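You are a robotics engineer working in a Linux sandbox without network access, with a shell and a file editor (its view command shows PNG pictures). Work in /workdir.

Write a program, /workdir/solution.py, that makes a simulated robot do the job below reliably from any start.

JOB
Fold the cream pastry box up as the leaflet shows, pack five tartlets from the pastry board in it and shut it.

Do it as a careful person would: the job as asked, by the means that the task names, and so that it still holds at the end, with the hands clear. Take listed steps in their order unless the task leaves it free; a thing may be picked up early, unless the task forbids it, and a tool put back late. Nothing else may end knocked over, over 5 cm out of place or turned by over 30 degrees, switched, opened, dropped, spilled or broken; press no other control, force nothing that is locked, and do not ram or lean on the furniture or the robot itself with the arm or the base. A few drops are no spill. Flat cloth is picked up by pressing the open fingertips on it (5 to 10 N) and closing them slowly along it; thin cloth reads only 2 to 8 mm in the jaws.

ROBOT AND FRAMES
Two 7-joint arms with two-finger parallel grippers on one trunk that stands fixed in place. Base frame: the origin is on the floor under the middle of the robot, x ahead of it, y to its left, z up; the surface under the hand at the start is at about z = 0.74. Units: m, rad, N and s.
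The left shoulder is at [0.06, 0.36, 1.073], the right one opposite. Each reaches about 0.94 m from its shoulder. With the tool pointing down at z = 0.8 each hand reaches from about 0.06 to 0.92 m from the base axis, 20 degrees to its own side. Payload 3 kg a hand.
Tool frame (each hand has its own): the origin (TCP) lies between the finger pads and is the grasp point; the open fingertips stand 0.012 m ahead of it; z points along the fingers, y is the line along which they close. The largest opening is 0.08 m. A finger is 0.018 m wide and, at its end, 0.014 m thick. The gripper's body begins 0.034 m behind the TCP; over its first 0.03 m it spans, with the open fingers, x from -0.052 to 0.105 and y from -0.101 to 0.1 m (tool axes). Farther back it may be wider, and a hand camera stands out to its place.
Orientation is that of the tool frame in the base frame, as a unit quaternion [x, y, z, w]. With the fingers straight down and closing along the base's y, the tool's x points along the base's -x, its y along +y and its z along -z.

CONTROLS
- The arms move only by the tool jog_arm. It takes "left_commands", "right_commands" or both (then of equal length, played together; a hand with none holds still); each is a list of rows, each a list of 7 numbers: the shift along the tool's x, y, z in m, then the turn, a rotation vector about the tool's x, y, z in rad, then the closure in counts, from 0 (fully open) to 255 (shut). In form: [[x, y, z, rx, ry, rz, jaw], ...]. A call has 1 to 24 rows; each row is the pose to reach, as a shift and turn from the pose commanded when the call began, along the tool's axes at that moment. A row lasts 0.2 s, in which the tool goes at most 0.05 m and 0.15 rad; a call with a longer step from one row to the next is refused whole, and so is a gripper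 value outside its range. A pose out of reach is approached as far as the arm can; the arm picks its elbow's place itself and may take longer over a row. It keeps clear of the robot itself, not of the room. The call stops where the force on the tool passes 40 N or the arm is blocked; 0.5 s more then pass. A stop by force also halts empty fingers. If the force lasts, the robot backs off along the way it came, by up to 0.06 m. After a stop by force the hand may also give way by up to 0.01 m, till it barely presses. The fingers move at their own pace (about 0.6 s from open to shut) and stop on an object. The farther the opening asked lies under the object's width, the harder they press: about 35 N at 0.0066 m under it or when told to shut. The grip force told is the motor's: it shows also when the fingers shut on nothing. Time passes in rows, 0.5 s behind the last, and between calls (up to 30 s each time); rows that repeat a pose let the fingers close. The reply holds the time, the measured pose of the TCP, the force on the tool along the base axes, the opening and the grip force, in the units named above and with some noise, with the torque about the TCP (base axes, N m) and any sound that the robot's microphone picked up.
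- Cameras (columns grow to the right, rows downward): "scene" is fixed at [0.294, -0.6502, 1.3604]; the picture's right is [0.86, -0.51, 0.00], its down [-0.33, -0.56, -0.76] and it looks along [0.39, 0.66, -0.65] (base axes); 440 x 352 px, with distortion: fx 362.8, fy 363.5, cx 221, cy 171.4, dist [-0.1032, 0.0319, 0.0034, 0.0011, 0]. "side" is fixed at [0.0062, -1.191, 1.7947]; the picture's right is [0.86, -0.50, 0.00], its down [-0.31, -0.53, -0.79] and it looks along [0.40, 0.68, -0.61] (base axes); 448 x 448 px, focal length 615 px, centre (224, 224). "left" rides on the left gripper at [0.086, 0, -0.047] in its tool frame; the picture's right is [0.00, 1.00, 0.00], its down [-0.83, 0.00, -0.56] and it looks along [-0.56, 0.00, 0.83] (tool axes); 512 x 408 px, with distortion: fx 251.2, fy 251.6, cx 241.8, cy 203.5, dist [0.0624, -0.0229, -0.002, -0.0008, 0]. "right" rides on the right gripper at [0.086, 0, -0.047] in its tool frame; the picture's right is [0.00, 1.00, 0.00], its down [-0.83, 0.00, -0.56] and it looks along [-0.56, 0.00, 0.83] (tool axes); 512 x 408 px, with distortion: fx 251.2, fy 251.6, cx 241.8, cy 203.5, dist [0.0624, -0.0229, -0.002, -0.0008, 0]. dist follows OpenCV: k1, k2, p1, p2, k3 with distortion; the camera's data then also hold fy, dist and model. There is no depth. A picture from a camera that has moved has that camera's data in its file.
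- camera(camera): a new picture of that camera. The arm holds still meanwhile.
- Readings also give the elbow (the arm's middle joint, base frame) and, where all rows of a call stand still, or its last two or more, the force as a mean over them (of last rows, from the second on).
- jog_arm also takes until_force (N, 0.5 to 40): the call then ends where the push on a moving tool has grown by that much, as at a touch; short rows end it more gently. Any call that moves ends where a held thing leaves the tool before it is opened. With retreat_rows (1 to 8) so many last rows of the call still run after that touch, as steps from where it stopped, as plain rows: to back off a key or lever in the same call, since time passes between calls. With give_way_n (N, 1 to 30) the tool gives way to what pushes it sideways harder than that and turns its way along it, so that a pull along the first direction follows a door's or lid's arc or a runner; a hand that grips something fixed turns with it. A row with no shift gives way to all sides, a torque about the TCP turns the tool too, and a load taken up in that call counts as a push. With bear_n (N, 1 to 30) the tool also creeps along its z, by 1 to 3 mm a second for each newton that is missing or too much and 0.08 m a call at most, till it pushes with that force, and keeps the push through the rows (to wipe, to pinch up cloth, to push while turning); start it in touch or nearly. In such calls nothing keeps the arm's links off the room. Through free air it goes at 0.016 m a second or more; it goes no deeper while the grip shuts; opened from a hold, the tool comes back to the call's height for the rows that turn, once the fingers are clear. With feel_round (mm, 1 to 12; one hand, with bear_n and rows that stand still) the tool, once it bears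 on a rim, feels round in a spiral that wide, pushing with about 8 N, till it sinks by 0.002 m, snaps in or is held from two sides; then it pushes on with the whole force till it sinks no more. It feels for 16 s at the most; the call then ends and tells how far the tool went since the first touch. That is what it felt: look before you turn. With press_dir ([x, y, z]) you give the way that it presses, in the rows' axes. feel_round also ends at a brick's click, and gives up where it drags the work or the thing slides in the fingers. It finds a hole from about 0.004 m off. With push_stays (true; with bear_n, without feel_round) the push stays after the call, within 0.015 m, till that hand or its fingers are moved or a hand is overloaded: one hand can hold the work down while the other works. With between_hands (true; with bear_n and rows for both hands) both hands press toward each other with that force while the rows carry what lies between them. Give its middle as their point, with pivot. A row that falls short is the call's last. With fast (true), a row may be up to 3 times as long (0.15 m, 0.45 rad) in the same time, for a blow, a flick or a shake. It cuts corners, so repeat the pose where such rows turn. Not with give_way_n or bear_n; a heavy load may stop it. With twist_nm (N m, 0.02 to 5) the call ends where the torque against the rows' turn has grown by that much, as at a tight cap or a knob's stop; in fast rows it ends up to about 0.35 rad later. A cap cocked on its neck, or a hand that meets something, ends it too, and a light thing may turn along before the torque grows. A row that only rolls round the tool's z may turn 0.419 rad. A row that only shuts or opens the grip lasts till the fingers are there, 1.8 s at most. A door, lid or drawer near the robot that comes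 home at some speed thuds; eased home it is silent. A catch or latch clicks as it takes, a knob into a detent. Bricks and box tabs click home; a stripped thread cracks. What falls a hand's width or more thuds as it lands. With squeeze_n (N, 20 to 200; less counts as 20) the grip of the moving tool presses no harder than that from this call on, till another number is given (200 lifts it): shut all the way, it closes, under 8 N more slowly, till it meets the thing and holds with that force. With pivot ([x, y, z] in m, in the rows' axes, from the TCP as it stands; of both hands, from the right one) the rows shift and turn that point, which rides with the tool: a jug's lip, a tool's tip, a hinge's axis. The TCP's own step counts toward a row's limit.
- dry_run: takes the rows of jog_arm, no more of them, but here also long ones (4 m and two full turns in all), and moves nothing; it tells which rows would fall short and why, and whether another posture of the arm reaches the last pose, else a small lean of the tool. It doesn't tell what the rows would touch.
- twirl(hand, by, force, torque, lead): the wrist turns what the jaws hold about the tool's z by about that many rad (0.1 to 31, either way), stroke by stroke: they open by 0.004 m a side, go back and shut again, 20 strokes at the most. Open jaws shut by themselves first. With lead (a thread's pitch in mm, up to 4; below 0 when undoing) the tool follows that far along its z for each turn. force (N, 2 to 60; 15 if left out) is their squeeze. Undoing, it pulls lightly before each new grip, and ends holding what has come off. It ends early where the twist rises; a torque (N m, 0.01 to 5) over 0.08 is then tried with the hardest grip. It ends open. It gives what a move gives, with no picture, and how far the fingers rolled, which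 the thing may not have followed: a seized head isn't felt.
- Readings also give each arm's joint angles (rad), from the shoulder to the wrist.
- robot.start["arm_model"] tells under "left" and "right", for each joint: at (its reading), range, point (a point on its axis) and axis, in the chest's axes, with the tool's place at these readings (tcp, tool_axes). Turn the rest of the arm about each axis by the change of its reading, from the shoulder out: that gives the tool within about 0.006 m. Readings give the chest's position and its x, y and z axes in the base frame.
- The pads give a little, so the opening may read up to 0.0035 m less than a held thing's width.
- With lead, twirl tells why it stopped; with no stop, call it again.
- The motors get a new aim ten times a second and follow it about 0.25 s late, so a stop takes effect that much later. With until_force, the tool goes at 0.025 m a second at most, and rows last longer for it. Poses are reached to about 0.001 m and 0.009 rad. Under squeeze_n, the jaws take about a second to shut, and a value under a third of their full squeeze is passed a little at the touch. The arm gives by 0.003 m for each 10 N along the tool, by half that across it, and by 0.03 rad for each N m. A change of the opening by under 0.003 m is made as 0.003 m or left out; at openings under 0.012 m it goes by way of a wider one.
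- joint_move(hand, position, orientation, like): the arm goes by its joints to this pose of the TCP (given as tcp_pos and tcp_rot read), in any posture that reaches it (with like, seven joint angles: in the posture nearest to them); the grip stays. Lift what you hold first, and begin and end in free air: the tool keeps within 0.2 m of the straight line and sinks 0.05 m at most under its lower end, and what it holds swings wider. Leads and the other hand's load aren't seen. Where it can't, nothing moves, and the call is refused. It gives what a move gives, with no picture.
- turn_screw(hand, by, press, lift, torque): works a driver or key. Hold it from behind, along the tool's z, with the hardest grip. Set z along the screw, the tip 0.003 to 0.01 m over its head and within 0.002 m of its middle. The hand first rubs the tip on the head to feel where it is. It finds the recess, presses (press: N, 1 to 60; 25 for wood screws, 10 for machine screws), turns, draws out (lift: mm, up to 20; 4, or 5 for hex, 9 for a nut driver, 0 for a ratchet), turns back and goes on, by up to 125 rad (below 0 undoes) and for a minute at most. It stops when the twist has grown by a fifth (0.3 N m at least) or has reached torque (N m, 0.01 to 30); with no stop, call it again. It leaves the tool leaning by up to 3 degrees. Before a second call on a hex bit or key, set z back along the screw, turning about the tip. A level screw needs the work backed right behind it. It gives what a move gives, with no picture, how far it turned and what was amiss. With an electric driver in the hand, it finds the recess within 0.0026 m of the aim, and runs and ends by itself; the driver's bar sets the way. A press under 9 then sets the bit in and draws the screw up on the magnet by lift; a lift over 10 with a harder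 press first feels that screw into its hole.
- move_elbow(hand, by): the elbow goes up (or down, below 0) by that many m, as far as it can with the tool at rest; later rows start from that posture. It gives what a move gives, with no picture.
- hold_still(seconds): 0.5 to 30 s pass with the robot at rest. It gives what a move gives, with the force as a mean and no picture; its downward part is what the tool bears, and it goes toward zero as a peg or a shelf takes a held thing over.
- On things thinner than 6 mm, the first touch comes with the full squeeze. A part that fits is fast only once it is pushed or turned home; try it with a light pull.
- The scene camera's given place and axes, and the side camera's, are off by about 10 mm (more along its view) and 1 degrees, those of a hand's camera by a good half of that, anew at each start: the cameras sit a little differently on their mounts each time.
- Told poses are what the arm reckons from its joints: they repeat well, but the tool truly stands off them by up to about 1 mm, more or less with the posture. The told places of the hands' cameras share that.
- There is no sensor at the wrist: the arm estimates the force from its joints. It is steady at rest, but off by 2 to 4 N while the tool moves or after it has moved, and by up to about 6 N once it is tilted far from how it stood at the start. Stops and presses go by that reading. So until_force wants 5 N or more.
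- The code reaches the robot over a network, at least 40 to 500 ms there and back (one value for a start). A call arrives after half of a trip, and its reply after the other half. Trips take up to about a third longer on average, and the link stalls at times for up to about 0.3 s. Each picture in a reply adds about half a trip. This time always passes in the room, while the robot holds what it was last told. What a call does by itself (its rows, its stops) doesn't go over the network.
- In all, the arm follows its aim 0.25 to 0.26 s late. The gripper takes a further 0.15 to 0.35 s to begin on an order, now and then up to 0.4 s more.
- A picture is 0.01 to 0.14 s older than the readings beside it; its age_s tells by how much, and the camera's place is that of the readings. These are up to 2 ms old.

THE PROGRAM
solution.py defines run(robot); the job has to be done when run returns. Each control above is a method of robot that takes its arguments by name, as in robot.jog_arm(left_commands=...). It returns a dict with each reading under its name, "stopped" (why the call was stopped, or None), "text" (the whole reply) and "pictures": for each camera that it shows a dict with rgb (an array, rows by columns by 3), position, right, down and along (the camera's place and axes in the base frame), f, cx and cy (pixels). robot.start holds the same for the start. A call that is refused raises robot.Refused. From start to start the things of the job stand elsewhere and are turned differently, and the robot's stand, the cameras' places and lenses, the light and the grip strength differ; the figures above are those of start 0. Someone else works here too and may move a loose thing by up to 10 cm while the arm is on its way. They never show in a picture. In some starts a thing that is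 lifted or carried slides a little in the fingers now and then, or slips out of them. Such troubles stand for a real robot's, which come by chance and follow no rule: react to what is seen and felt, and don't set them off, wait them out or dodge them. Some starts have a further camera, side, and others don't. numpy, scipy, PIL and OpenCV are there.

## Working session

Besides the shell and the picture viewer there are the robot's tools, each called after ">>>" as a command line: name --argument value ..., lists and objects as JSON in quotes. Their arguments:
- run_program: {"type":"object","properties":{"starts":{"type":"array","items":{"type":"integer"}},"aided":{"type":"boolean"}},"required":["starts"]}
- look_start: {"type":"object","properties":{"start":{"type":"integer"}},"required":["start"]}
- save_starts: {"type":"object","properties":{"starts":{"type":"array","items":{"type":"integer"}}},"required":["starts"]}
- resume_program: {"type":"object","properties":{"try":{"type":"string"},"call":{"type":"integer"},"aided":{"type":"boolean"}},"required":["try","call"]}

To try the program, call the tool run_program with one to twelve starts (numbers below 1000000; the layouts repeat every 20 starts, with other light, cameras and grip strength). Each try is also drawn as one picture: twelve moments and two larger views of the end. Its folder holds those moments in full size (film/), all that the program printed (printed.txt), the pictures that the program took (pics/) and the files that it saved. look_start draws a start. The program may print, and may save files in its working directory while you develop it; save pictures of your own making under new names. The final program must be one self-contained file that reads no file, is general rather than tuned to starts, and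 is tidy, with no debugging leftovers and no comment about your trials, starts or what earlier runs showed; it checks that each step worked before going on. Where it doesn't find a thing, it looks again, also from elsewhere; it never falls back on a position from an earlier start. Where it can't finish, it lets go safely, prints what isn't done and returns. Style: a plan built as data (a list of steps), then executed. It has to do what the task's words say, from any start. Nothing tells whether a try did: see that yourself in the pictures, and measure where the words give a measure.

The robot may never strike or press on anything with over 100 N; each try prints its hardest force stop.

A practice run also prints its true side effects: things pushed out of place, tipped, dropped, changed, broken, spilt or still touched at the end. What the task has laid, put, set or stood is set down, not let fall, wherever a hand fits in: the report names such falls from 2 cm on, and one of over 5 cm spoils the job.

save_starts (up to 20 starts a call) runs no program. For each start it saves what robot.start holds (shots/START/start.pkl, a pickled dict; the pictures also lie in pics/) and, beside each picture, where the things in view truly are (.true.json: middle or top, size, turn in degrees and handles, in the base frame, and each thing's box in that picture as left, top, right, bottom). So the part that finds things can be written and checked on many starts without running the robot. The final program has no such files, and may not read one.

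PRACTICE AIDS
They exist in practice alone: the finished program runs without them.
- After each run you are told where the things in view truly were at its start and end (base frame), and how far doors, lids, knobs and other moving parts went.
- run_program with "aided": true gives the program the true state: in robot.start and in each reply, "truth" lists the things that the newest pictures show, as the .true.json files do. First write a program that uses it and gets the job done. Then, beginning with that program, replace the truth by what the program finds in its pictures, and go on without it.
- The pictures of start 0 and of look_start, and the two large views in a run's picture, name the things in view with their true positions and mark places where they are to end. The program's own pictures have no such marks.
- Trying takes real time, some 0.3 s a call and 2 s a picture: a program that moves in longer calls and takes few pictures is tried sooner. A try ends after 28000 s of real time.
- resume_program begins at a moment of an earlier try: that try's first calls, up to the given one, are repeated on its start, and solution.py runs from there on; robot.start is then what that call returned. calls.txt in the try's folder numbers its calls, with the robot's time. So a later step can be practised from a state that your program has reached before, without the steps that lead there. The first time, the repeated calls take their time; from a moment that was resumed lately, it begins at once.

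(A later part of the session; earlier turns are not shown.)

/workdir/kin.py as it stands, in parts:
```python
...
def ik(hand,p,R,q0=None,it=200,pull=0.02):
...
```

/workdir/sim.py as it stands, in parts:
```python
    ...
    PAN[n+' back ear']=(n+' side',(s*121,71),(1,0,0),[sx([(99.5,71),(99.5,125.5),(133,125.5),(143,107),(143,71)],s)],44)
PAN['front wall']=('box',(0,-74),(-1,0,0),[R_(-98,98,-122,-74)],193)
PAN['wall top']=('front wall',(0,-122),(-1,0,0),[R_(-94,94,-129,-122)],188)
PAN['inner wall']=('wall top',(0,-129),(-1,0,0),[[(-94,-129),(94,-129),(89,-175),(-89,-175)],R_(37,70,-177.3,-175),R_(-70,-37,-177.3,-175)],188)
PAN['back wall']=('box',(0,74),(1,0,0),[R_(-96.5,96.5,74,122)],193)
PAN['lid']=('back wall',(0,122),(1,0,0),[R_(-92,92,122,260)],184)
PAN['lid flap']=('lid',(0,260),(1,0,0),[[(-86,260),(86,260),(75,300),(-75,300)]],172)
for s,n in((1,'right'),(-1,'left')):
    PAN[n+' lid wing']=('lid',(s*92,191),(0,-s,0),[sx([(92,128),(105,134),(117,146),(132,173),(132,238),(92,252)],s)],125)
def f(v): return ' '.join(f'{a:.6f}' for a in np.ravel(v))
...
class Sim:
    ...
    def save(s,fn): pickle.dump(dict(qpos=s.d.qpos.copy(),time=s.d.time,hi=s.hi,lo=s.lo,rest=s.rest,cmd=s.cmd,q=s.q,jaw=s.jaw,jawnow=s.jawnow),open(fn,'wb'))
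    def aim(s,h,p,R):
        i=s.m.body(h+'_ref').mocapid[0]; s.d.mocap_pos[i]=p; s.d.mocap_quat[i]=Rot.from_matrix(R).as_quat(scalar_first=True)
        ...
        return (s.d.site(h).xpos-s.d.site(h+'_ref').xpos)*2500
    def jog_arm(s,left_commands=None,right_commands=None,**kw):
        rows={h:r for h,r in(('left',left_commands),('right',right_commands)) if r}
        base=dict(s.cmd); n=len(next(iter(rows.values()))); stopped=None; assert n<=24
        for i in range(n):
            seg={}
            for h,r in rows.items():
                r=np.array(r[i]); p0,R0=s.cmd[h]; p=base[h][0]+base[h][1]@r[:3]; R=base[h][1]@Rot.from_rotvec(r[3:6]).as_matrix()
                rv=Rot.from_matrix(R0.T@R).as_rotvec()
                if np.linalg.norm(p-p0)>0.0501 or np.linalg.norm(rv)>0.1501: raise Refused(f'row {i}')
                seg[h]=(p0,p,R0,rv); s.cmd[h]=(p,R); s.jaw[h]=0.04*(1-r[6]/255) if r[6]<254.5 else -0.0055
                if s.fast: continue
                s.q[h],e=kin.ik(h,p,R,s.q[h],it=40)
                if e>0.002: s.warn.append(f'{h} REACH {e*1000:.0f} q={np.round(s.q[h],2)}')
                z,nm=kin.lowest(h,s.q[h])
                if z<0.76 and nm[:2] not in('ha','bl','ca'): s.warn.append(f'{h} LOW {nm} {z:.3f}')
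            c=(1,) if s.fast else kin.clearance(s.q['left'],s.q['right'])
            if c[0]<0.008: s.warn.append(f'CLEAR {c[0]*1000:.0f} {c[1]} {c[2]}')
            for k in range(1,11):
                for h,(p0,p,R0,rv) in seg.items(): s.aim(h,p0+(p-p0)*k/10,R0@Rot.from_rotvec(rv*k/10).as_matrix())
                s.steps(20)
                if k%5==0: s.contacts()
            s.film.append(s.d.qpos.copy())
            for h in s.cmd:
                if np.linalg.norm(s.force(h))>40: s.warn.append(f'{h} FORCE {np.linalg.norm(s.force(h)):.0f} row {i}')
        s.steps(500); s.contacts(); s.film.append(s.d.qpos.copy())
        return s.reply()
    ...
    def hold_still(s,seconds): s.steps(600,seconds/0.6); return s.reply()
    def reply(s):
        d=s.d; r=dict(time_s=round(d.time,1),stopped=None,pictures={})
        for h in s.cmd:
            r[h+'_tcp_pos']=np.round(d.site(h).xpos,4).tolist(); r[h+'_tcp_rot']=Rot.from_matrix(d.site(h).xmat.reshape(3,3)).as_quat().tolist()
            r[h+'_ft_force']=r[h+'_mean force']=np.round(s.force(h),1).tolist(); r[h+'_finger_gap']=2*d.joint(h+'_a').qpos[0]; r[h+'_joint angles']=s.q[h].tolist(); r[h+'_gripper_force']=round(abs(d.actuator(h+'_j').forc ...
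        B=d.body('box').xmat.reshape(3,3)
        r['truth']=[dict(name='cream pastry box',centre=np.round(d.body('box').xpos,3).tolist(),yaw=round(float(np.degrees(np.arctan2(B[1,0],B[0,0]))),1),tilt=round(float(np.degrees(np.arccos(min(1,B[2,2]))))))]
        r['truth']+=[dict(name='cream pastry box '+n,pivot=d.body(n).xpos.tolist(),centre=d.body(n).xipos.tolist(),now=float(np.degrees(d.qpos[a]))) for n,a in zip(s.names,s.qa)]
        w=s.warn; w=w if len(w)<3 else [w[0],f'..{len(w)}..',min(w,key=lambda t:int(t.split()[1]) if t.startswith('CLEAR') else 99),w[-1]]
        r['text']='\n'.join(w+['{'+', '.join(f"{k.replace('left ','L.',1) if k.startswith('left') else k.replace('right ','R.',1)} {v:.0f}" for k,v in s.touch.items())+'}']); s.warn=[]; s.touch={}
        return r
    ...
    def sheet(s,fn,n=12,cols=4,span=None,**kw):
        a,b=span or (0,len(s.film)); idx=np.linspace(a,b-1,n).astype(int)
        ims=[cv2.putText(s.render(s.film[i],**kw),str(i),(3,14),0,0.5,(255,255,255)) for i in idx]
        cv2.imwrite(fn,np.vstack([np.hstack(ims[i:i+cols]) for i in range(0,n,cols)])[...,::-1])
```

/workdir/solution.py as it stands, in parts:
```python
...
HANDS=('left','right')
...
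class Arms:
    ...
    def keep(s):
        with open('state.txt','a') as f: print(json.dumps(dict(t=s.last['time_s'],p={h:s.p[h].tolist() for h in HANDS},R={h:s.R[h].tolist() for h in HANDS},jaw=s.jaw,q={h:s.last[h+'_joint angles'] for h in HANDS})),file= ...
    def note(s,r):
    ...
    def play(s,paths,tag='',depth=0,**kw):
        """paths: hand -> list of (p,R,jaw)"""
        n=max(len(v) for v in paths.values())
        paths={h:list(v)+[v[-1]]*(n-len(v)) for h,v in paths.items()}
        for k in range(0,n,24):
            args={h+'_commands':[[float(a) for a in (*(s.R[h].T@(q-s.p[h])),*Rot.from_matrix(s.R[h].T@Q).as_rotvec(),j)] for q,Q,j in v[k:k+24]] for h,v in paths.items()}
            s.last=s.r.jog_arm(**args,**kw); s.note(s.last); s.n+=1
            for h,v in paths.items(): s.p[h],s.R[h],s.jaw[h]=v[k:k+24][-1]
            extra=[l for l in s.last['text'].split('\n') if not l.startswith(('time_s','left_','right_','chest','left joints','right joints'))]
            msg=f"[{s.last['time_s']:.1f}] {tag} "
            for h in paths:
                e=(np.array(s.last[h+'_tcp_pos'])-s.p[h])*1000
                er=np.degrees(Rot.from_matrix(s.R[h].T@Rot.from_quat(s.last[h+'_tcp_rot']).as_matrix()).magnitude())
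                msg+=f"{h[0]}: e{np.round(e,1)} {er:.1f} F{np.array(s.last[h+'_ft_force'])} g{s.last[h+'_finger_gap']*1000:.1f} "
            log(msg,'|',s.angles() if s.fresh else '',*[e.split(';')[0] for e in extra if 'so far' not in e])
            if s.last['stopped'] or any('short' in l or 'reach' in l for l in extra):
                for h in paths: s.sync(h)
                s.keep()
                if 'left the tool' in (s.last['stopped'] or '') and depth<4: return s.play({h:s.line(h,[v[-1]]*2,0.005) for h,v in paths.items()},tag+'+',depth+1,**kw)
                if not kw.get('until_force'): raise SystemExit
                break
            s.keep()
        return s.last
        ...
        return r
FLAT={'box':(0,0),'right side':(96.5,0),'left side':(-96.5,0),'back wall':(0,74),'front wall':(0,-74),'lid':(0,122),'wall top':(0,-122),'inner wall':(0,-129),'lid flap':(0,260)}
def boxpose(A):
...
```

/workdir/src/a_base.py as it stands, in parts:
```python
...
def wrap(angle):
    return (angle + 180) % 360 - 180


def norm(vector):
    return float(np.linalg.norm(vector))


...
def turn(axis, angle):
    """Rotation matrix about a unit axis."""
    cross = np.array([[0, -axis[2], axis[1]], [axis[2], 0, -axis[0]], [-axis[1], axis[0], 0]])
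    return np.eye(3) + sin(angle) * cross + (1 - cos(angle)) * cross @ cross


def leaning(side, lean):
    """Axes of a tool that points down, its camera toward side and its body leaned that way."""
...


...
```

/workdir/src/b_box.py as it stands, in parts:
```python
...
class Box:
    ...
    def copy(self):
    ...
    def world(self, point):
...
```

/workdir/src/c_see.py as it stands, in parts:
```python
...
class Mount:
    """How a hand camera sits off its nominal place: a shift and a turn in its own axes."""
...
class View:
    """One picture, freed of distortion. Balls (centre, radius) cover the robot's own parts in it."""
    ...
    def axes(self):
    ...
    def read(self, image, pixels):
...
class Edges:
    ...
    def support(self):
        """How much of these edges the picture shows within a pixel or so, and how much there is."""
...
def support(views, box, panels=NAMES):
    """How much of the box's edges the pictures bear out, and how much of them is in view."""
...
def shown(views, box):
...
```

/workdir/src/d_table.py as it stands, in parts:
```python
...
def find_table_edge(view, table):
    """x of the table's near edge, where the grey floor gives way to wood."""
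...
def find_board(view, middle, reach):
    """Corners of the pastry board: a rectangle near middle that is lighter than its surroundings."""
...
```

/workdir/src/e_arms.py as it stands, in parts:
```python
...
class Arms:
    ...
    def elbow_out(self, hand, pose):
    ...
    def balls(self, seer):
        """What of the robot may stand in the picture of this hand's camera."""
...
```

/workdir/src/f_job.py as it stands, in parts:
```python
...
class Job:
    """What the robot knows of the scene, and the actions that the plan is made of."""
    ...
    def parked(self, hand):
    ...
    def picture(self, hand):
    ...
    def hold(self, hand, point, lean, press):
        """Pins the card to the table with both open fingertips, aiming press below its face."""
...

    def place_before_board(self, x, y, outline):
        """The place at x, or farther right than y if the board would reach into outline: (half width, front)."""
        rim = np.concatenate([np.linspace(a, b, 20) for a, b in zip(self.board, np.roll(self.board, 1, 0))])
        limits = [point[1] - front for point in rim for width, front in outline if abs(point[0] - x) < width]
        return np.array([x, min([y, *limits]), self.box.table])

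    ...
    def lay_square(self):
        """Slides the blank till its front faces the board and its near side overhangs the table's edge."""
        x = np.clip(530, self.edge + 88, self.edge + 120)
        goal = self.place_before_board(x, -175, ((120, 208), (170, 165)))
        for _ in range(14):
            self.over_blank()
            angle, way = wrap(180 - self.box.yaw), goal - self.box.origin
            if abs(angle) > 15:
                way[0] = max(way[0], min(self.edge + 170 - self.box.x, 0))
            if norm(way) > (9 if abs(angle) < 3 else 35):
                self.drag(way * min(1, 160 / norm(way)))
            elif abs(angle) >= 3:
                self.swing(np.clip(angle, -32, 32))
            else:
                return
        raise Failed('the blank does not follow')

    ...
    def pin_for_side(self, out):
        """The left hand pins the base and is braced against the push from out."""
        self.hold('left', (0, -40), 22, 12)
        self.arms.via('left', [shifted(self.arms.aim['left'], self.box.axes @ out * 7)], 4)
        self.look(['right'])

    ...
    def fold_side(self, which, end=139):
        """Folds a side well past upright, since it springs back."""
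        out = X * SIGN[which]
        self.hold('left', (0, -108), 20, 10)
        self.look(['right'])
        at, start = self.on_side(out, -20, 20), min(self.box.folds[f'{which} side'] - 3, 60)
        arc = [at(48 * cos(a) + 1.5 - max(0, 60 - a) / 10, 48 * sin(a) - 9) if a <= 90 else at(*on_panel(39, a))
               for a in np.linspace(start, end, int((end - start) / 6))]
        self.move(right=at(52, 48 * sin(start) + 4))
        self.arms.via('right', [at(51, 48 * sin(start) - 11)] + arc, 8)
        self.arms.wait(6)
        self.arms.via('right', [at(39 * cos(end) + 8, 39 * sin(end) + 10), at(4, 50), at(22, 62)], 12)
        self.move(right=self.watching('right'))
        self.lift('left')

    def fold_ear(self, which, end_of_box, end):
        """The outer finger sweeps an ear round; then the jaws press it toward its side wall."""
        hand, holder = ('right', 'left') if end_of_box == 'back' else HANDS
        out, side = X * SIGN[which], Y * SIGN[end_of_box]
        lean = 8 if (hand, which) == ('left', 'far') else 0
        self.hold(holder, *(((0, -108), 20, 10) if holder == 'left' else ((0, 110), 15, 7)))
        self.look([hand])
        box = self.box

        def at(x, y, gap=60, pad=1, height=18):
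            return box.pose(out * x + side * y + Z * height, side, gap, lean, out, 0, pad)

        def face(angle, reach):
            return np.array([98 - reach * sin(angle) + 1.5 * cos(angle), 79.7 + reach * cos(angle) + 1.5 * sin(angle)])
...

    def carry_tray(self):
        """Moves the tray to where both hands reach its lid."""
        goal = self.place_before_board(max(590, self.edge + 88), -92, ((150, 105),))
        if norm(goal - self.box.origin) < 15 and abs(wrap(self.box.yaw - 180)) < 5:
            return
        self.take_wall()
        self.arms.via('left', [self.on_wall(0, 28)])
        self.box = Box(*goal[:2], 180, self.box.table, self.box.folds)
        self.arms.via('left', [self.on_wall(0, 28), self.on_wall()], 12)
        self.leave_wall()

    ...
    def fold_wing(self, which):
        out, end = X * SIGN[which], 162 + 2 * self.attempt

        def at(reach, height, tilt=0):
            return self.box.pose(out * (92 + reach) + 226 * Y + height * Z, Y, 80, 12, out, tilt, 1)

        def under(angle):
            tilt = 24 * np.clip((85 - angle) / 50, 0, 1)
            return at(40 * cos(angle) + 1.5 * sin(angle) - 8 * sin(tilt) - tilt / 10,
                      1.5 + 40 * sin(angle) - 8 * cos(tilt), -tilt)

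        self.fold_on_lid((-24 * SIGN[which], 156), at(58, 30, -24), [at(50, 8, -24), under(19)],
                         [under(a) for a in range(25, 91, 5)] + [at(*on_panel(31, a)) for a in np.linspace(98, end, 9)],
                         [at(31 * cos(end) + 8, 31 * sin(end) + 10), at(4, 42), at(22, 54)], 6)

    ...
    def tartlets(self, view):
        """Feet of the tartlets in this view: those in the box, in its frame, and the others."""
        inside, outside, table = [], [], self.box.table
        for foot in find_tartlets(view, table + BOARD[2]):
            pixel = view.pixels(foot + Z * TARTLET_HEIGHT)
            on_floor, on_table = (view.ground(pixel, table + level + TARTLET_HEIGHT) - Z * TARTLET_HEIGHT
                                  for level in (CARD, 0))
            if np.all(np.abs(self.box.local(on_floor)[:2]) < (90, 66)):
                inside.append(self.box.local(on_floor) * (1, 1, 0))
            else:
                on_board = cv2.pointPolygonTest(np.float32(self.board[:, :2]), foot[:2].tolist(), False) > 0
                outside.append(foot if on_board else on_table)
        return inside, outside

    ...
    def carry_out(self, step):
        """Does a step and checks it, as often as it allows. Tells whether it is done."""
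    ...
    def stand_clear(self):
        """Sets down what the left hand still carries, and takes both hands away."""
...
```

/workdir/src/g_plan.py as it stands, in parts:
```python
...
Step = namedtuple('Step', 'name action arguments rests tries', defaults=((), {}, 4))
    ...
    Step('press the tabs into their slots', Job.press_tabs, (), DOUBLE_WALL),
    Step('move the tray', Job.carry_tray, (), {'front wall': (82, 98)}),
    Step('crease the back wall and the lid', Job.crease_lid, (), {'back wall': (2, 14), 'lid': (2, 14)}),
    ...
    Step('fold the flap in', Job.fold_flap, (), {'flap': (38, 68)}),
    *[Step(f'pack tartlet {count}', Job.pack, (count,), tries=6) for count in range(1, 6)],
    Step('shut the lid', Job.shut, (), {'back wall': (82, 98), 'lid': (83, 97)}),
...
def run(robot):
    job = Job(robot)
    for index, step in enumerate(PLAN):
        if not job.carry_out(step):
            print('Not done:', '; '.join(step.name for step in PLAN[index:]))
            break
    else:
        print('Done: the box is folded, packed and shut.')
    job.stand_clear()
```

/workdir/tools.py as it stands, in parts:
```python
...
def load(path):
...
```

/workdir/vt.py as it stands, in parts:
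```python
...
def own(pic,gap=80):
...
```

```bash
cd /workdir; cat > dev.py <<'EOF'


# ===== development harness (not part of the final program) =====
import sys, pickle, json, base64, time as _time, traceback
np.set_printoptions(suppress=True, precision=1, linewidth=200)
FLAT = {'': (0, 0), 'right side': (96.5, 0), 'left side': (-96.5, 0), 'back wall': (0, 74), 'front wall': (0, -74), 'lid': (0, 122), 'wall top': (0, -122), 'inner wall': (0, -129), 'lid flap': (0, 260)}
def log(*a):
    with open('log.txt', 'a') as f: f.write(' '.join(map(str, a)) + '\n')
def myname(n): return n.replace('cream pastry box', '').strip().replace('right', 'near').replace('left', 'far').replace('lid wing', 'wing').replace('lid flap', 'flap')
def short(n): return ''.join(w[0] for w in n.split()).upper() if ' ' in n else n
def truebox(truth, last=None):
    parts = {t['name'].replace('cream pastry box', '').strip(): t for t in truth if t['name'].startswith('cream')}
    P = []; Q = []
    for n, q in FLAT.items():
        p = parts[n].get('pivot', parts[n].get('centre')) if n in parts else (0, 0, 1)
        if p[2] < 0.7435: P.append(p[:2]); Q.append(q)
    if '' in parts and not P: P = [parts['']['centre'][:2]]; Q = [(0, 0)]
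    if not P or ('' not in parts and len(P) < 3): b = last.copy() if last else Box(0, 0, 0, 740.)
    else:
        P = np.array(P) * 1000; Q = np.array(Q, float); yaw = parts['']['yaw'] if '' in parts else None
        if len(P) > 3 or yaw is None:
            p = P - P.mean(0); q = Q - Q.mean(0); y = np.degrees(np.arctan2((q[:, 0] * p[:, 1] - q[:, 1] * p[:, 0]).sum(), (p * q).sum()))
            yaw = y if yaw is None else yaw + np.clip(wrap(y - yaw), -.5, .5)
        o = P.mean(0) - turn(Z, yaw)[:2, :2] @ Q.mean(0); b = Box(*o, yaw % 360, 740., last.folds if last else None)
    for n, t in parts.items():
        if myname(n) in b.folds: b.folds[myname(n)] = t['now']
    b.tilt = parts['']['tilt'] if '' in parts else 0
    return b
class Proxy:
    def __init__(s, robot):
        s.r = robot; s.n = 0; s.Refused = robot.Refused; s.start = robot.start; s.true = None; s.shown = {}; s.job = None; s.t = 0; s.tarts = []; s.npic = 0
        s.note(robot.start)
    def note(s, r):
        s.t = r.get('time_s', s.t)
        if r.get('truth'):
            s.true = truebox(r['truth'], s.true); s.truth = r['truth']
            s.tarts = [np.array(t['centre']) * 1000 for t in r['truth'] if t['name'] == 'tartlet']
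    def state(s):
        if not s.true: return ''
        b = s.true; out = ''
        pose = f'({b.x:.0f} {b.y:.0f} {b.yaw:.0f}{" t%d" % b.tilt if b.tilt else ""})'
        if s.shown.get('pose') != pose: out += pose; s.shown['pose'] = pose
        for n, v in b.folds.items():
            if abs(v - s.shown.get(n, 0)) > 1.5: out += f' {short(n)}={v:.0f}'; s.shown[n] = v
        return out
    def __getattr__(s, name):
        def call(**kw):
            f = sys._getframe(1)
            while f and not (isinstance(f.f_locals.get('self'), Job) and f.f_code.co_name not in ('move', 'picture', 'lift', 'look', 'inspect')): f = f.f_back
            tag = f'{f.f_code.co_name}:{f.f_lineno - f.f_code.co_firstlineno}' if f else ''
            r = getattr(s.r, name)(**kw); s.n += 1; s.note(r); msg = ''
            if name == 'camera': return r
            if name == 'jog_arm':
                for h in HANDS:
                    if kw.get(h + '_commands'):
                        at, ax, _ = s.job.arms.aim[h]; row = kw[h + '_commands'][-1]; B = s.job.box.axes
                        e = (1000 * np.array(r[h + '_tcp_pos']) - at - ax @ row[:3] * 1000) @ B; F = np.array(r[h + '_ft_force']) @ B
                        msg += f' {h[0]}' + (f' e{e}' if norm(e) > 1.5 else '') + (f' F{np.rint(F).astype(int)}' if norm(F) > 4.5 else '') + (f' g{r[h + "_finger_gap"] * 1000:.1f}/{r[h + "_gripper_force"]}' if r[h + '_gripper_force'] > 0.5 else '')
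            extra = [l for l in r['text'].split('\n') if l and not l.startswith(('time_s', 'left_', 'right_', 'chest', 'left joints', 'right joints')) and l != '{}']
            log(f'#{s.n} {s.t:.0f}s {tag}{" still" if name == "hold_still" else ""}{msg} |{s.state()}', *[e[:170] for e in extra])
            with open('joints.txt', 'a') as g: g.write(json.dumps([s.n, tag, r['left_joint angles'], r['right_joint angles']]) + '\n')
            return r
        return call
def report(job, views, guess, changed, kind):
    P = job.robot; T = P.true; b = job.box
    if not T: return
    d = np.array([b.x - T.x, b.y - T.y, 0]) @ T.axes
    sup = support(views, b) if views else (0, 1)
    log(f'  {kind} d=({d[0]:.1f} {d[1]:.1f} {wrap(b.yaw - T.yaw):.1f}) s={sup[0] / max(sup[1], 1):.2f}/{sup[0]:.0f}', *[f'{short(n)}={b.folds[n]:.0f}/{T.folds[n]:.0f}' for n in CREASES if n in changed or abs(b.folds[n] - T.folds[n]) > 4])
def flat(b): return dict(x=float(b.x), y=float(b.y), yaw=float(b.yaw), table=float(b.table), folds={k: float(v) for k, v in b.folds.items()})
_look, _picture, _carry_out, _tartlets = Job.look, Job.picture, Job.carry_out, Job.tartlets
def dev_picture(self, hand):
    v = _picture(self, hand); P = self.robot; v.n = P.n
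    with open('views.txt', 'a') as f: f.write(json.dumps(dict(n=P.n, hand=hand, balls=[[*map(float, p), r] for p, r in self.arms.balls(hand)], mount=self.mounts[hand].error.tolist(), true=P.true and flat(P.true), tarts=[t.tolist() for t in P.tarts])) + '\n')
    return v
def dev_look(self, hands, changed=()):
    guess = self.box.copy(); views = []
    try: views = _look(self, hands, changed)
    except Failed:
        if not CHEAT: raise
        log('  LOOK FAILED'); views = [self.picture(h) for h in hands]
    finally:
        with open('looks.txt', 'a') as f: f.write(json.dumps(dict(step=self.step_name, views=[v.n for v in views], guess=flat(guess), changed=list(changed), true=self.robot.true and flat(self.robot.true))) + '\n')
    report(self, views, guess, changed, 'look')
    if CHEAT and self.mounts['left'].error.any():
        T = self.robot.true
        if CHEAT > 1 or norm((self.box.origin - T.origin)[:2]) > 3 or abs(wrap(self.box.yaw - T.yaw)) > 1.5: self.box = Box(T.x, T.y, T.yaw, self.box.table, self.box.folds)
        self.box.folds = dict(T.folds)
    return views
def dev_tartlets(self, view):
    a, b = _tartlets(self, view); T = self.robot.tarts
    if T:
        err = lambda p: min((p - t + 9 * Z for t in T), key=norm)
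        log('  tartlets in', [np.rint(p[:2]).astype(int).tolist() for p in a], 'out', len(b), 'of', len(T), 'err', *[np.rint(err(p)).astype(int) for p in [self.box.world(q + 3 * Z) for q in a] + b])
    return a, b
def dev_carry_out(self, step):
    P = self.robot; self.step_name = step.name; i = PLAN.index(step)
    keep = dict(aim={h: [p.at.tolist(), p.axes.tolist(), p.gap] for h, p in self.arms.aim.items()}, box=flat(self.box), mounts={h: m.error.tolist() for h, m in self.mounts.items()}, edge=self.edge,
                board=None if self.board is None else self.board.tolist(), packed=[p.tolist() for p in self.packed], clicks=self.arms.clicks, n=P.n, index=i)
    with open('state.txt', 'a') as f: f.write(json.dumps(keep) + '\n')
    log(f'== {i} {step.name} (after call {P.n})')
    ok = _carry_out(self, step)
    if i < 4: report(self, None, None, (), 'now'); log(f'  table {self.box.table:.1f} edge {self.edge} board {self.board[:, 1].min() if self.board is not None else 0:.0f}', *[m.error for m in self.mounts.values()])
    log(f'-- {i} {"ok" if ok else "FAILED"} attempts={self.attempt + 1}', ' '.join(f'{short(n)}={P.true.folds[n]:.0f}' for n in step.rests) if P.true else '')
    return ok
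Job.look, Job.picture, Job.carry_out, Job.tartlets = dev_look, dev_picture, dev_carry_out, dev_tartlets
_print = print
def print(*a): log('!!', *a); _print(*a)
def run(robot):
    P = Proxy(robot); first = 0
    if STATE: P.n = STATE['n']; P.start = P.hold_still(seconds=0.5)
    job = P.job = Job(P)
    if STATE:
        S = STATE; first = S['index']; job.arms.aim = {h: Pose(np.array(a), np.array(b), g) for h, (a, b, g) in S['aim'].items()}; job.box = Box(**S['box'])
        for h in HANDS: job.mounts[h].error[:] = S['mounts'][h]
        job.edge = S['edge']; job.board = np.array(S['board']); job.packed = [np.array(p) for p in S['packed']]; job.arms.clicks = S['clicks']
    try:
        for step in PLAN[first:LAST + 1]:
            if not job.carry_out(step): print('Not done:', step.name); break
        job.stand_clear(); log('END', P.t, P.true and {short(n): round(v) for n, v in P.true.folds.items() if 'tab' not in n})
    except Exception:
        log(traceback.format_exc()); raise
EOF
cat > mk2.py <<'EOF'
"""mk2.py final | mk2.py dev CHEAT LAST [try step]: assemble solution.py"""
import sys,glob,json
src=''.join(open(f).read() for f in sorted(glob.glob('src/*.py')))
if sys.argv[1]=='dev':
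    st=None
    if len(sys.argv)>4:
        st=[j for j in map(json.loads,open(f'runs/{sys.argv[4]}/state.txt')) if j['index']==int(sys.argv[5])][0]; print('resume at call',st['n'])
    src+=f'\nCHEAT,LAST,STATE={sys.argv[2]},{sys.argv[3]},{st!r}\n'+open('dev.py').read()
open('solution.py','w').write(src)
EOF
cat > mt.py <<'EOF'
"""mt.py first last [snap|X=..,Y=..,E=..]: run steps of the plan on my own model (looks replaced by truth)"""
import sys,glob,os
src=''.join(open(f).read() for f in sorted(glob.glob('src/*.py')))
CHEAT,LAST,STATE=0,99,None
exec(src+open('dev.py').read())
def log(*a): _print(' '.join(map(str,a))[:260])
from sim import Sim
import kin
first,last=int(sys.argv[1]),int(sys.argv[2]); arg=sys.argv[3] if len(sys.argv)>3 else ''
o={k:float(v) for k,v in(a.split('=') for a in (sys.argv[4] if 'pkl' in arg and len(sys.argv)>4 else arg).split(',') if '=' in a)}
E=o.get('E',415)
robot=Sim((o.get('X',530)/1000,o.get('Y',-203)/1000),o.get('A',180),edge=E/1000,snap=arg if 'pkl' in arg else None,keep=o.get('K',0.65))
P=Proxy(robot); job=P.job=Job(P); job.edge=E; job.box=P.true.copy(); by=o.get('B',0); job.board=np.array([[500,by,752],[800,by,752],[800,by+160,752],[500,by+160,752.]])
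ERR=np.array([o.get('dx',0),o.get('dy',0),o.get('da',0)])
def look(self,hands,changed=()):
    T=P.true; d=T.axes@[*ERR[:2],0]; self.box=Box(T.x+d[0],T.y+d[1],T.yaw+ERR[2],740.+o.get('dz',0),T.folds); return [None]
Job.look=look; Job.picture=lambda s,h:None; Job.measure_room=lambda s:None; adjust_mounts=lambda v,b:True; report=lambda *a:None; job.arms.clicks=2
if 'pkl' in arg: job.arms.aim={h:Pose(robot.cmd[h][0]*1000,robot.cmd[h][1],max(0,2000*robot.jaw[h])) for h in HANDS}
else:
    for h in HANDS: job.arms.elbow_out(h,job.parked(h))
look(job,0)
if os.environ.get('X'): exec(open(os.environ['X']).read())
for i in range(first,last+1):
    if PLAN[i].action in(Job.pack,Job.feel_table): continue
    step=PLAN[i]._replace(tries=int(o.get('T',1))); PLAN[i]=step
    ok=job.carry_out(step); robot.save(f'tmp/{os.environ.get("N","m")}{i+1}.pkl')
robot.sheet('tmp/a.png',eye=(0.35,-0.35,0.25))
EOF
python3 mk2.py final; python3 -c "
exec(open('solution.py').read())
for i,s in enumerate(PLAN): print(i,s.name,end='; ')"; echo; (time N=a python3 mt.py 2 24 X=545,Y=-190,E=406,B=100 > tmp/ma.txt 2>&1) 2>&1 | grep real & (N=b python3 mt.py 2 24 X=610,Y=-240,E=515,B=-35 > tmp/mb.txt 2>&1); wait; for f in a b; do echo; grep -E "^--|REACH|CLEAR|LOW|FORCE|Error|!!|line " tmp/m$f.txt | sed 's/{.*}//' | cut -c1-200; done
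```

```text
0 find the blank and the pastry board; 1 feel the height of the table; 2 lay the blank square; 3 calibrate the hand cameras; 4 set the blank in its place; 5 raise the near side; 6 raise the far side; 7 fold the far side up; 8 fold the near side up; 9 fold the near back ear in; 10 fold the far back ear in; 11 fold the near front ear in; 12 fold the far front ear in; 13 raise the front wall and roll the inner wall over; 14 press the tabs into their slots; 15 move the tray; 16 crease the back wall and the lid; 17 fold the far wing in; 18 fold the near wing in; 19 fold the flap in; 20 pack tartlet 1; 21 pack tartlet 2; 22 pack tartlet 3; 23 pack tartlet 4; 24 pack tartlet 5; 25 shut the lid; 
real	1m10.487s

-- 2 ok attempts=1 
-- 3 ok attempts=1 
-- 4 ok attempts=1 
-- 5 ok attempts=1 NS=34
-- 6 ok attempts=1 FS=35
-- 7 ok attempts=1 FS=77
-- 8 ok attempts=1 NS=77
-- 9 ok attempts=1 NBE=91
-- 10 ok attempts=1 FBE=91
-- 11 ok attempts=1 NFE=89
-- 12 ok attempts=1 FFE=89
-- 13 ok attempts=1 FW=89 WT=85 IW=95
-- 14 ok attempts=1 FW=89 WT=85 IW=95
-- 15 ok attempts=1 FW=89
-- 16 ok attempts=1 BW=8 lid=6
-- 17 ok attempts=1 FW=92
-- 18 ok attempts=1 NW=92
-- 19 ok attempts=1 flap=52

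-- 2 ok attempts=1 
-- 3 ok attempts=1 
-- 4 ok attempts=1 
-- 5 ok attempts=1 NS=34
-- 6 ok attempts=1 FS=35
-- 7 ok attempts=1 FS=77
-- 8 ok attempts=1 NS=77
-- 9 ok attempts=1 NBE=91
-- 10 ok attempts=1 FBE=91
-- 11 ok attempts=1 NFE=90
#102 182s fold_ear:27 l g22.5/1.2 | FS=89 FFE=151 left REACH 10 q=[ 0.5  1.5  0.5  0.5 -0.4  1.1 -0.9] ..12.. left REACH 10 q=[ 0.5  1.5  0.5  0.5 -0.4  1.1 -0.9] left REACH 50 q=[ 0.7  1.6  0.1  0.5 
#104 185s fold_ear:30 l | FS=78 FFE=89 left REACH 50 q=[ 0.7  1.6  0.1  0.5  0.   1.2 -0.9] ..7.. left REACH 50 q=[ 0.7  1.6  0.1  0.5  0.   1.2 -0.9] left REACH 15 q=[ 0.6  1.4  0.1  0.5  0.   1.2 -0
-- 12 ok attempts=1 FFE=89
-- 13 ok attempts=1 FW=89 WT=85 IW=95
-- 14 ok attempts=1 FW=89 WT=85 IW=95
-- 15 ok attempts=1 FW=89
-- 16 ok attempts=1 BW=8 lid=6
-- 17 ok attempts=1 FW=92
#175 310s fold_on_lid:5 l r | left REACH 34 q=[ 0.7  1.4  0.3  0.5 -0.   1.  -0.8] ..3.. left REACH 34 q=[ 0.7  1.4  0.3  0.5 -0.   1.  -0.8] left REACH 50 q=[ 0.8  1.5  0.3  0.5 -0.   1.  -0.8]
#177 315s fold_on_lid:7 l e[-0.1  0.8  5.9] F[ 0  2 15] |(603 -139 180 t6) BW=6 lid=2 NW=20 left REACH 50 q=[ 0.8  1.5  0.3  0.5 -0.   1.  -0.9] ..10.. left REACH 50 q=[ 0.8  1.5  0.3  0.5 -0.   1.  -
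#181 324s fold_on_lid:11 l |(603 -138 180) BW=8 lid=6 left REACH 50 q=[ 0.8  1.6  0.3  0.5 -0.   1.  -0.9] ..6.. left REACH 50 q=[ 0.8  1.6  0.3  0.5 -0.   1.  -0.9] left REACH 50 q=[ 0.8  1.5  0.3  0
#182 326s carry_out:10 l r | left REACH 50 q=[ 0.7  1.5  0.3  0.5 -0.   1.  -0.8] left REACH 34 q=[ 0.7  1.4  0.3  0.5 -0.   1.  -0.8]
-- 18 ok attempts=1 NW=92
#185 333s fold_on_lid:7 l e[0.  0.8 4.9] F[ 0  2 12] |(603 -138 180 t7) BW=6 lid=1 flap=37 left REACH 5 q=[ 0.8  1.5  0.3  0.5 -0.   0.9 -0.8] ..5.. left REACH 5 q=[ 0.8  1.5  0.3  0.5 -0.   0.9 -0.8]
#189 340s fold_on_lid:11 l |(603 -138 180) BW=8 lid=6 left REACH 16 q=[ 0.8  1.5  0.3  0.5 -0.   0.9 -0.8] 
-- 19 ok attempts=1 flap=52
```

```bash
cd /workdir; python3 - <<'EOF'
p='src/f_job.py'; s=open(p).read()
s=s.replace('''        """The place at x, or farther right than y if the board would reach into outline: (half width, front)."""
        rim = np.concatenate([np.linspace(a, b, 20) for a, b in zip(self.board, np.roll(self.board, 1, 0))])
        limits = [point[1] - front for point in rim for width, front in outline if abs(point[0] - x) < width]
''','''        """The place (x, y), moved to the right till the board is out of these zones: (x from, x to, y up to)."""
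        rim = np.concatenate([np.linspace(a, b, 30) for a, b in zip(self.board, np.roll(self.board, 1, 0))])
        limits = [point[1] - front for point in rim for low, high, front in zones if low < point[0] - x < high]
''').replace("def place_before_board(self, x, y, outline)","def place_before_board(self, x, y, *zones)")
s=s.replace("np.clip(530, self.edge + 88, self.edge + 120)","np.clip(530, self.edge + 76, self.edge + 120)").replace("(x, -175, ((120, 208), (170, 165)))","(x, -175, (-105, 105, 210), (-160, 160, 160))")
s=s.replace('''    def carry_tray(self):
        """Moves the tray to where both hands reach its lid."""
        goal = self.place_before_board(max(590, self.edge + 88), -92, ((150, 105),))''','''    def carry_tray(self, margin):
        """Moves the tray to where both hands reach its lid, with its middle at least margin from the table's edge."""
        goal = self.place_before_board(max(582, self.edge + margin), -85, (-115, 115, 98), (-160, -70, 150))''')
s=s.replace("self.hold('left', (0, -108), 20, 10)","self.hold('left', (0, -108), 18, 10)").replace("((0, -108), 20, 10) if","((0, -108), 18, 10) if")
s=s.replace("self.hold('left', (0, -40), 22, 12)","self.hold('left', (-6, -40), 22, 12)")
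open(p,'w').write(s)
p='src/g_plan.py'; s=open(p).read()
s=s.replace("Step('move the tray', Job.carry_tray, (),","Step('move the tray within reach', Job.carry_tray, (68,),")
s=s.replace("""    *[Step(f'pack""","""    Step('move the tray wholly onto the table', Job.carry_tray, (115,), {'front wall': (82, 98)}),
    *[Step(f'pack""")
open(p,'w').write(s)
EOF
cat > v5.py <<'EOF'
exec(open('vt.py').read())
for f in('e_arms','f_job'): exec(open(f'src/{f}.py').read())
import kin
E={1:406,2:462,4:467,6:506,8:448,9:504,11:502,12:515,15:510,16:411,17:458,19:496,0:415}
def margin(pose,h='left'):
    # distance of the wrist from the shoulder against its largest
    best=None
    for d in range(60,-80,-5):
        u=(pose.at-SHOULDERS[h])*(1,1,0); u/=norm(u); q,e=kin.ik(h,(pose.at+u*d)/1000,pose.axes,it=80)
        if e<1e-3: return d
for n in (4,6,9,11,12,15,19,3,7):
    T=[]
    for f in glob.glob(f'shots/{n}/pics/*.true.json'): T+=json.load(open(f))['things']
    tt=np.array(list({tuple(t['centre']) for t in T if t['name']=='tartlet'}))*1000
    v=View(p:=load(f'runs/054_start{n+20}/pics/002_right.png' if n in(15,19) else f'shots/{n}/pics/000_left.png'),Mount(),own(p))
    j=Job.__new__(Job); j.board=find_board(v,tt.mean(0)-(0,0,9),50); j.box=Box(0,0,0,740)
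    e=E.get(n) or find_table_edge(View(p:=load(f'shots/{n}/pics/000_right.png'),Mount(),own(p)),740)
    g0=j.place_before_board(np.clip(530,e+76,e+120),-175,(-105,105,210),(-160,160,160)); g1=j.place_before_board(max(582,e+68),-85,(-115,115,98),(-160,-70,150))
    b=Box(*g0[:2],180,740); c=Box(*g1[:2],180,740)
    far=max(tt,key=lambda t:norm(t[:2]-(60,360))); away=(far-SHOULDERS['left'])*(1,1,0); lean=np.clip((norm(away)-780)/3,0,30); ax=leaning(-away/norm(away),lean) if lean else leaning(Y,0)
    print(n,round(e),np.rint(j.board[np.argsort(j.board[:,1])[:2],:2]).tolist(),np.rint(g0[:2]),np.rint(g1[:2]),'ear',margin(b.pose((-85,-97,18),-Y,lean=8)),'wing',margin(c.pose((-24,156,-2),-Y,lean=22)),'flap',margin(c.pose((20,176,-2),-Y,lean=22)),'tart',round(norm(away)),margin(Pose(far+8*Z,ax,0)),'spot',margin(Box(max(582,e+115),g1[1],180,740).pose((-42,40,9),-Y)))
EOF
python3 v5.py
```

```text
4 467 [[592.0, -25.0], [492.0, 100.0]] [ 543. -235.] [ 582. -123.] ear 60 wing 5 flap 20 tart 709 60 spot 30
6 506 [[689.0, 40.0], [905.0, 165.0]] [ 582. -175.] [582. -85.] ear 60 wing 35 flap 50 tart 779 20 spot 25
9 504 [[789.0, 56.0], [566.0, 170.0]] [ 580. -175.] [582. -85.] ear 60 wing 35 flap 50 tart 773 25 spot 25
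11 502 [[650.0, 65.0], [809.0, 73.0]] [ 578. -175.] [582. -85.] ear 60 wing 35 flap 50 tart 746 50 spot 25
12 515 [[707.0, -32.0], [867.0, -32.0]] [ 591. -192.] [583. -85.] ear 50 wing 30 flap 50 tart 839 15 spot 15
15 510 [[797.0, 145.0], [911.0, 258.0]] [ 586. -175.] [582. -85.] ear 60 wing 35 flap 50 tart 763 35 spot 20
19 496 [[759.0, 63.0], [612.0, 128.0]] [ 572. -175.] [582. -85.] ear 60 wing 35 flap 50 tart 761 35 spot 30Traceback (most recent call last):
  File "/workdir/v5.py", line 17, in <module>
    e=E.get(n) or find_table_edge(View(p:=load(f'shots/{n}/pics/000_right.png'),Mount(),own(p)),740)
                  ~~~~~~~~~~~~~~~^^^^^^^^^^^^^^^^^^^^^^^^^^^^^^^^^^^^^^^^^^^^^^^^^^^^^^^^^^^^^^^^^^^
  File "<string>", line 25, in find_table_edge
Failed: the table's edge is not to be seen
```

```bash
cd /workdir; sed -i 's/(-115, 115, 98)/(-115, 115, 93)/; s/self.fold_on_lid((-24 \* SIGN\[which\], 156)/self.fold_on_lid((-18 * SIGN[which], 156)/' src/f_job.py; python3 mk2.py dev 1 99; python3 -c "import solution"
```

```text
(no output)
```

>>> run_program --starts '[26]' --aided true

```text
start 26: the program ran to its end; ended at 945 s after 480 calls; force stops 3, the hardest at 49 N; side effects: none; picture: runs/056_start26/film.png
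truly, at the start (base frame, m): cream pastry box middle [0.706, -0.226, 0.741], turned 119.0 degrees; tartlet middle [0.812, 0.155, 0.761], turned -165.0 degrees; cream pastry box inside top [0.704, -0.226, 0.743], turned 119.0 degrees; tartlet middle [0.739, 0.114, 0.761], turned -140.0 degrees; tartlet middle [0.809, 0.246, 0.761], turned 120.0 degrees; tartlet middle [0.736, 0.204, 0.761], turned 145.0 degrees; tartlet middle [0.663, 0.163, 0.761], turned 170.0 degrees; pastry board middle [0.756, 0.169, 0.746], turned 120.0 degrees; cream pastry box right back ear middle [0.561, -0.168, 0.741], turned to 0.0 degrees (shut 90.0, open 0.0); cream pastry box right lid wing middle [0.482, -0.224, 0.741], turned to 0.0 degrees (shut 90.0, open 0.0); cream pastry box right side middle [0.647, -0.12, 0.741], turned to 0.0 degrees (shut 90.0, open 0.0); cream pastry box back wall middle [0.62, -0.274, 0.741], turned to -0.0 degrees (shut 90.0, open 0.0); cream pastry box lid middle [0.539, -0.319, 0.741], turned to -0.0 degrees (shut 90.0, open 0.0); cream pastry box lid flap middle [0.462, -0.362, 0.741], turned to -0.0 degrees (shut 90.0, open 0.0); cream pastry box right front ear middle [0.734, -0.072, 0.741], turned to -0.0 degrees (shut 90.0, open 0.0); cream pastry box front wall middle [0.791, -0.178, 0.741], turned to -0.0 degrees (shut 90.0, open 0.0)
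truly, at the end (base frame, m): cream pastry box middle [0.594, -0.101, 0.741], turned 174.0 degrees; tartlet middle [0.538, -0.134, 0.752], turned 174.0 degrees; cream pastry box inside top [0.594, -0.102, 0.743], turned 174.0 degrees; tartlet middle [0.637, -0.142, 0.752], turned 140.0 degrees; tartlet middle [0.547, -0.085, 0.752], turned -162.0 degrees; tartlet middle [0.64, -0.093, 0.752], turned 105.0 degrees; tartlet middle [0.588, -0.133, 0.752], turned -156.0 degrees; cream pastry box lid middle [0.585, -0.184, 0.845], turned to 55.1 degrees (shut 90.0, open 0.0); pastry board middle [0.756, 0.169, 0.746], turned 120.0 degrees; cream pastry box left lid wing middle [0.679, -0.176, 0.843], turned to 87.5 degrees (shut 90.0, open 0.0); cream pastry box lid flap middle [0.589, -0.149, 0.923], turned to 36.6 degrees (shut 90.0, open 0.0); cream pastry box wall top middle [0.601, -0.03, 0.79], turned to 85.9 degrees (shut 90.0, open 0.0); cream pastry box back wall middle [0.584, -0.189, 0.76], turned to 51.5 degrees (shut 90.0, open 0.0); cream pastry box left back ear middle [0.656, -0.178, 0.766], turned to 91.6 degrees (shut 90.0, open 0.0); cream pastry box front wall middle [0.602, -0.027, 0.766], turned to 89.4 degrees (shut 90.0, open 0.0); cream pastry box right front ear middle [0.534, -0.023, 0.765], turned to 89.6 degrees (shut 90.0, open 0.0)
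truly, parts that move: cream pastry box right back ear turns from 90 (shut) to 0 (open) degrees: 0 at the start, -1.3 to 153.9 on the way, 89.4 at the end; cream pastry box right lid wing turns from 90 (shut) to 0 (open) degrees: 0 at the start, 0 to 154 on the way, 87.4 at the end; cream pastry box right side turns from 90 (shut) to 0 (open) degrees: 0 at the start, -1 to 135.3 on the way, 90.1 at the end; cream pastry box back wall turns from 90 (shut) to 0 (open) degrees: -0 at the start, -1.7 to 87 on the way, 51.5 at the end; cream pastry box lid turns from 90 (shut) to 0 (open) degrees: -0 at the start, -3.4 to 90.3 on the way, 55.1 at the end; cream pastry box lid flap turns from 90 (shut) to 0 (open) degrees: -0 at the start, -0 to 86.6 on the way, 36.6 at the end; cream pastry box right front ear turns from 90 (shut) to 0 (open) degrees: -0 at the start, -1.3 to 151.3 on the way, 89.6 at the end; cream pastry box front wall turns from 90 (shut) to 0 (open) degrees: -0 at the start, -0 to 91.2 on the way, 89.4 at the end
pack tartlet 4: the tartlet slipped from the fingers
pack tartlet 4: the tartlet is not in the box
pack tartlet 5: the tartlet is not in the box
pack tartlet 5: no tartlet is to be seen
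pack tartlet 5: no tartlet is to be seen
shut the lid: the back wall rests at 52 degrees, the lid rests at 55 degrees
shut the lid: stopped in row 11 (right hand): the force on the tool passed its limit at 49 N (the readings are from after the stop); the commanded pose is now the measured one
shut the lid: stopped in row 11 (right hand): the force on the tool passed its limit at 47 N (the readings are from after the stop); the commanded pose is now the measured one
shut the lid: stopped in row 11 (right hand): the force on the tool passed its limit at 48 N (the readings are from after the stop); the commanded pose is now the measured one
Not done: shut the lid
```

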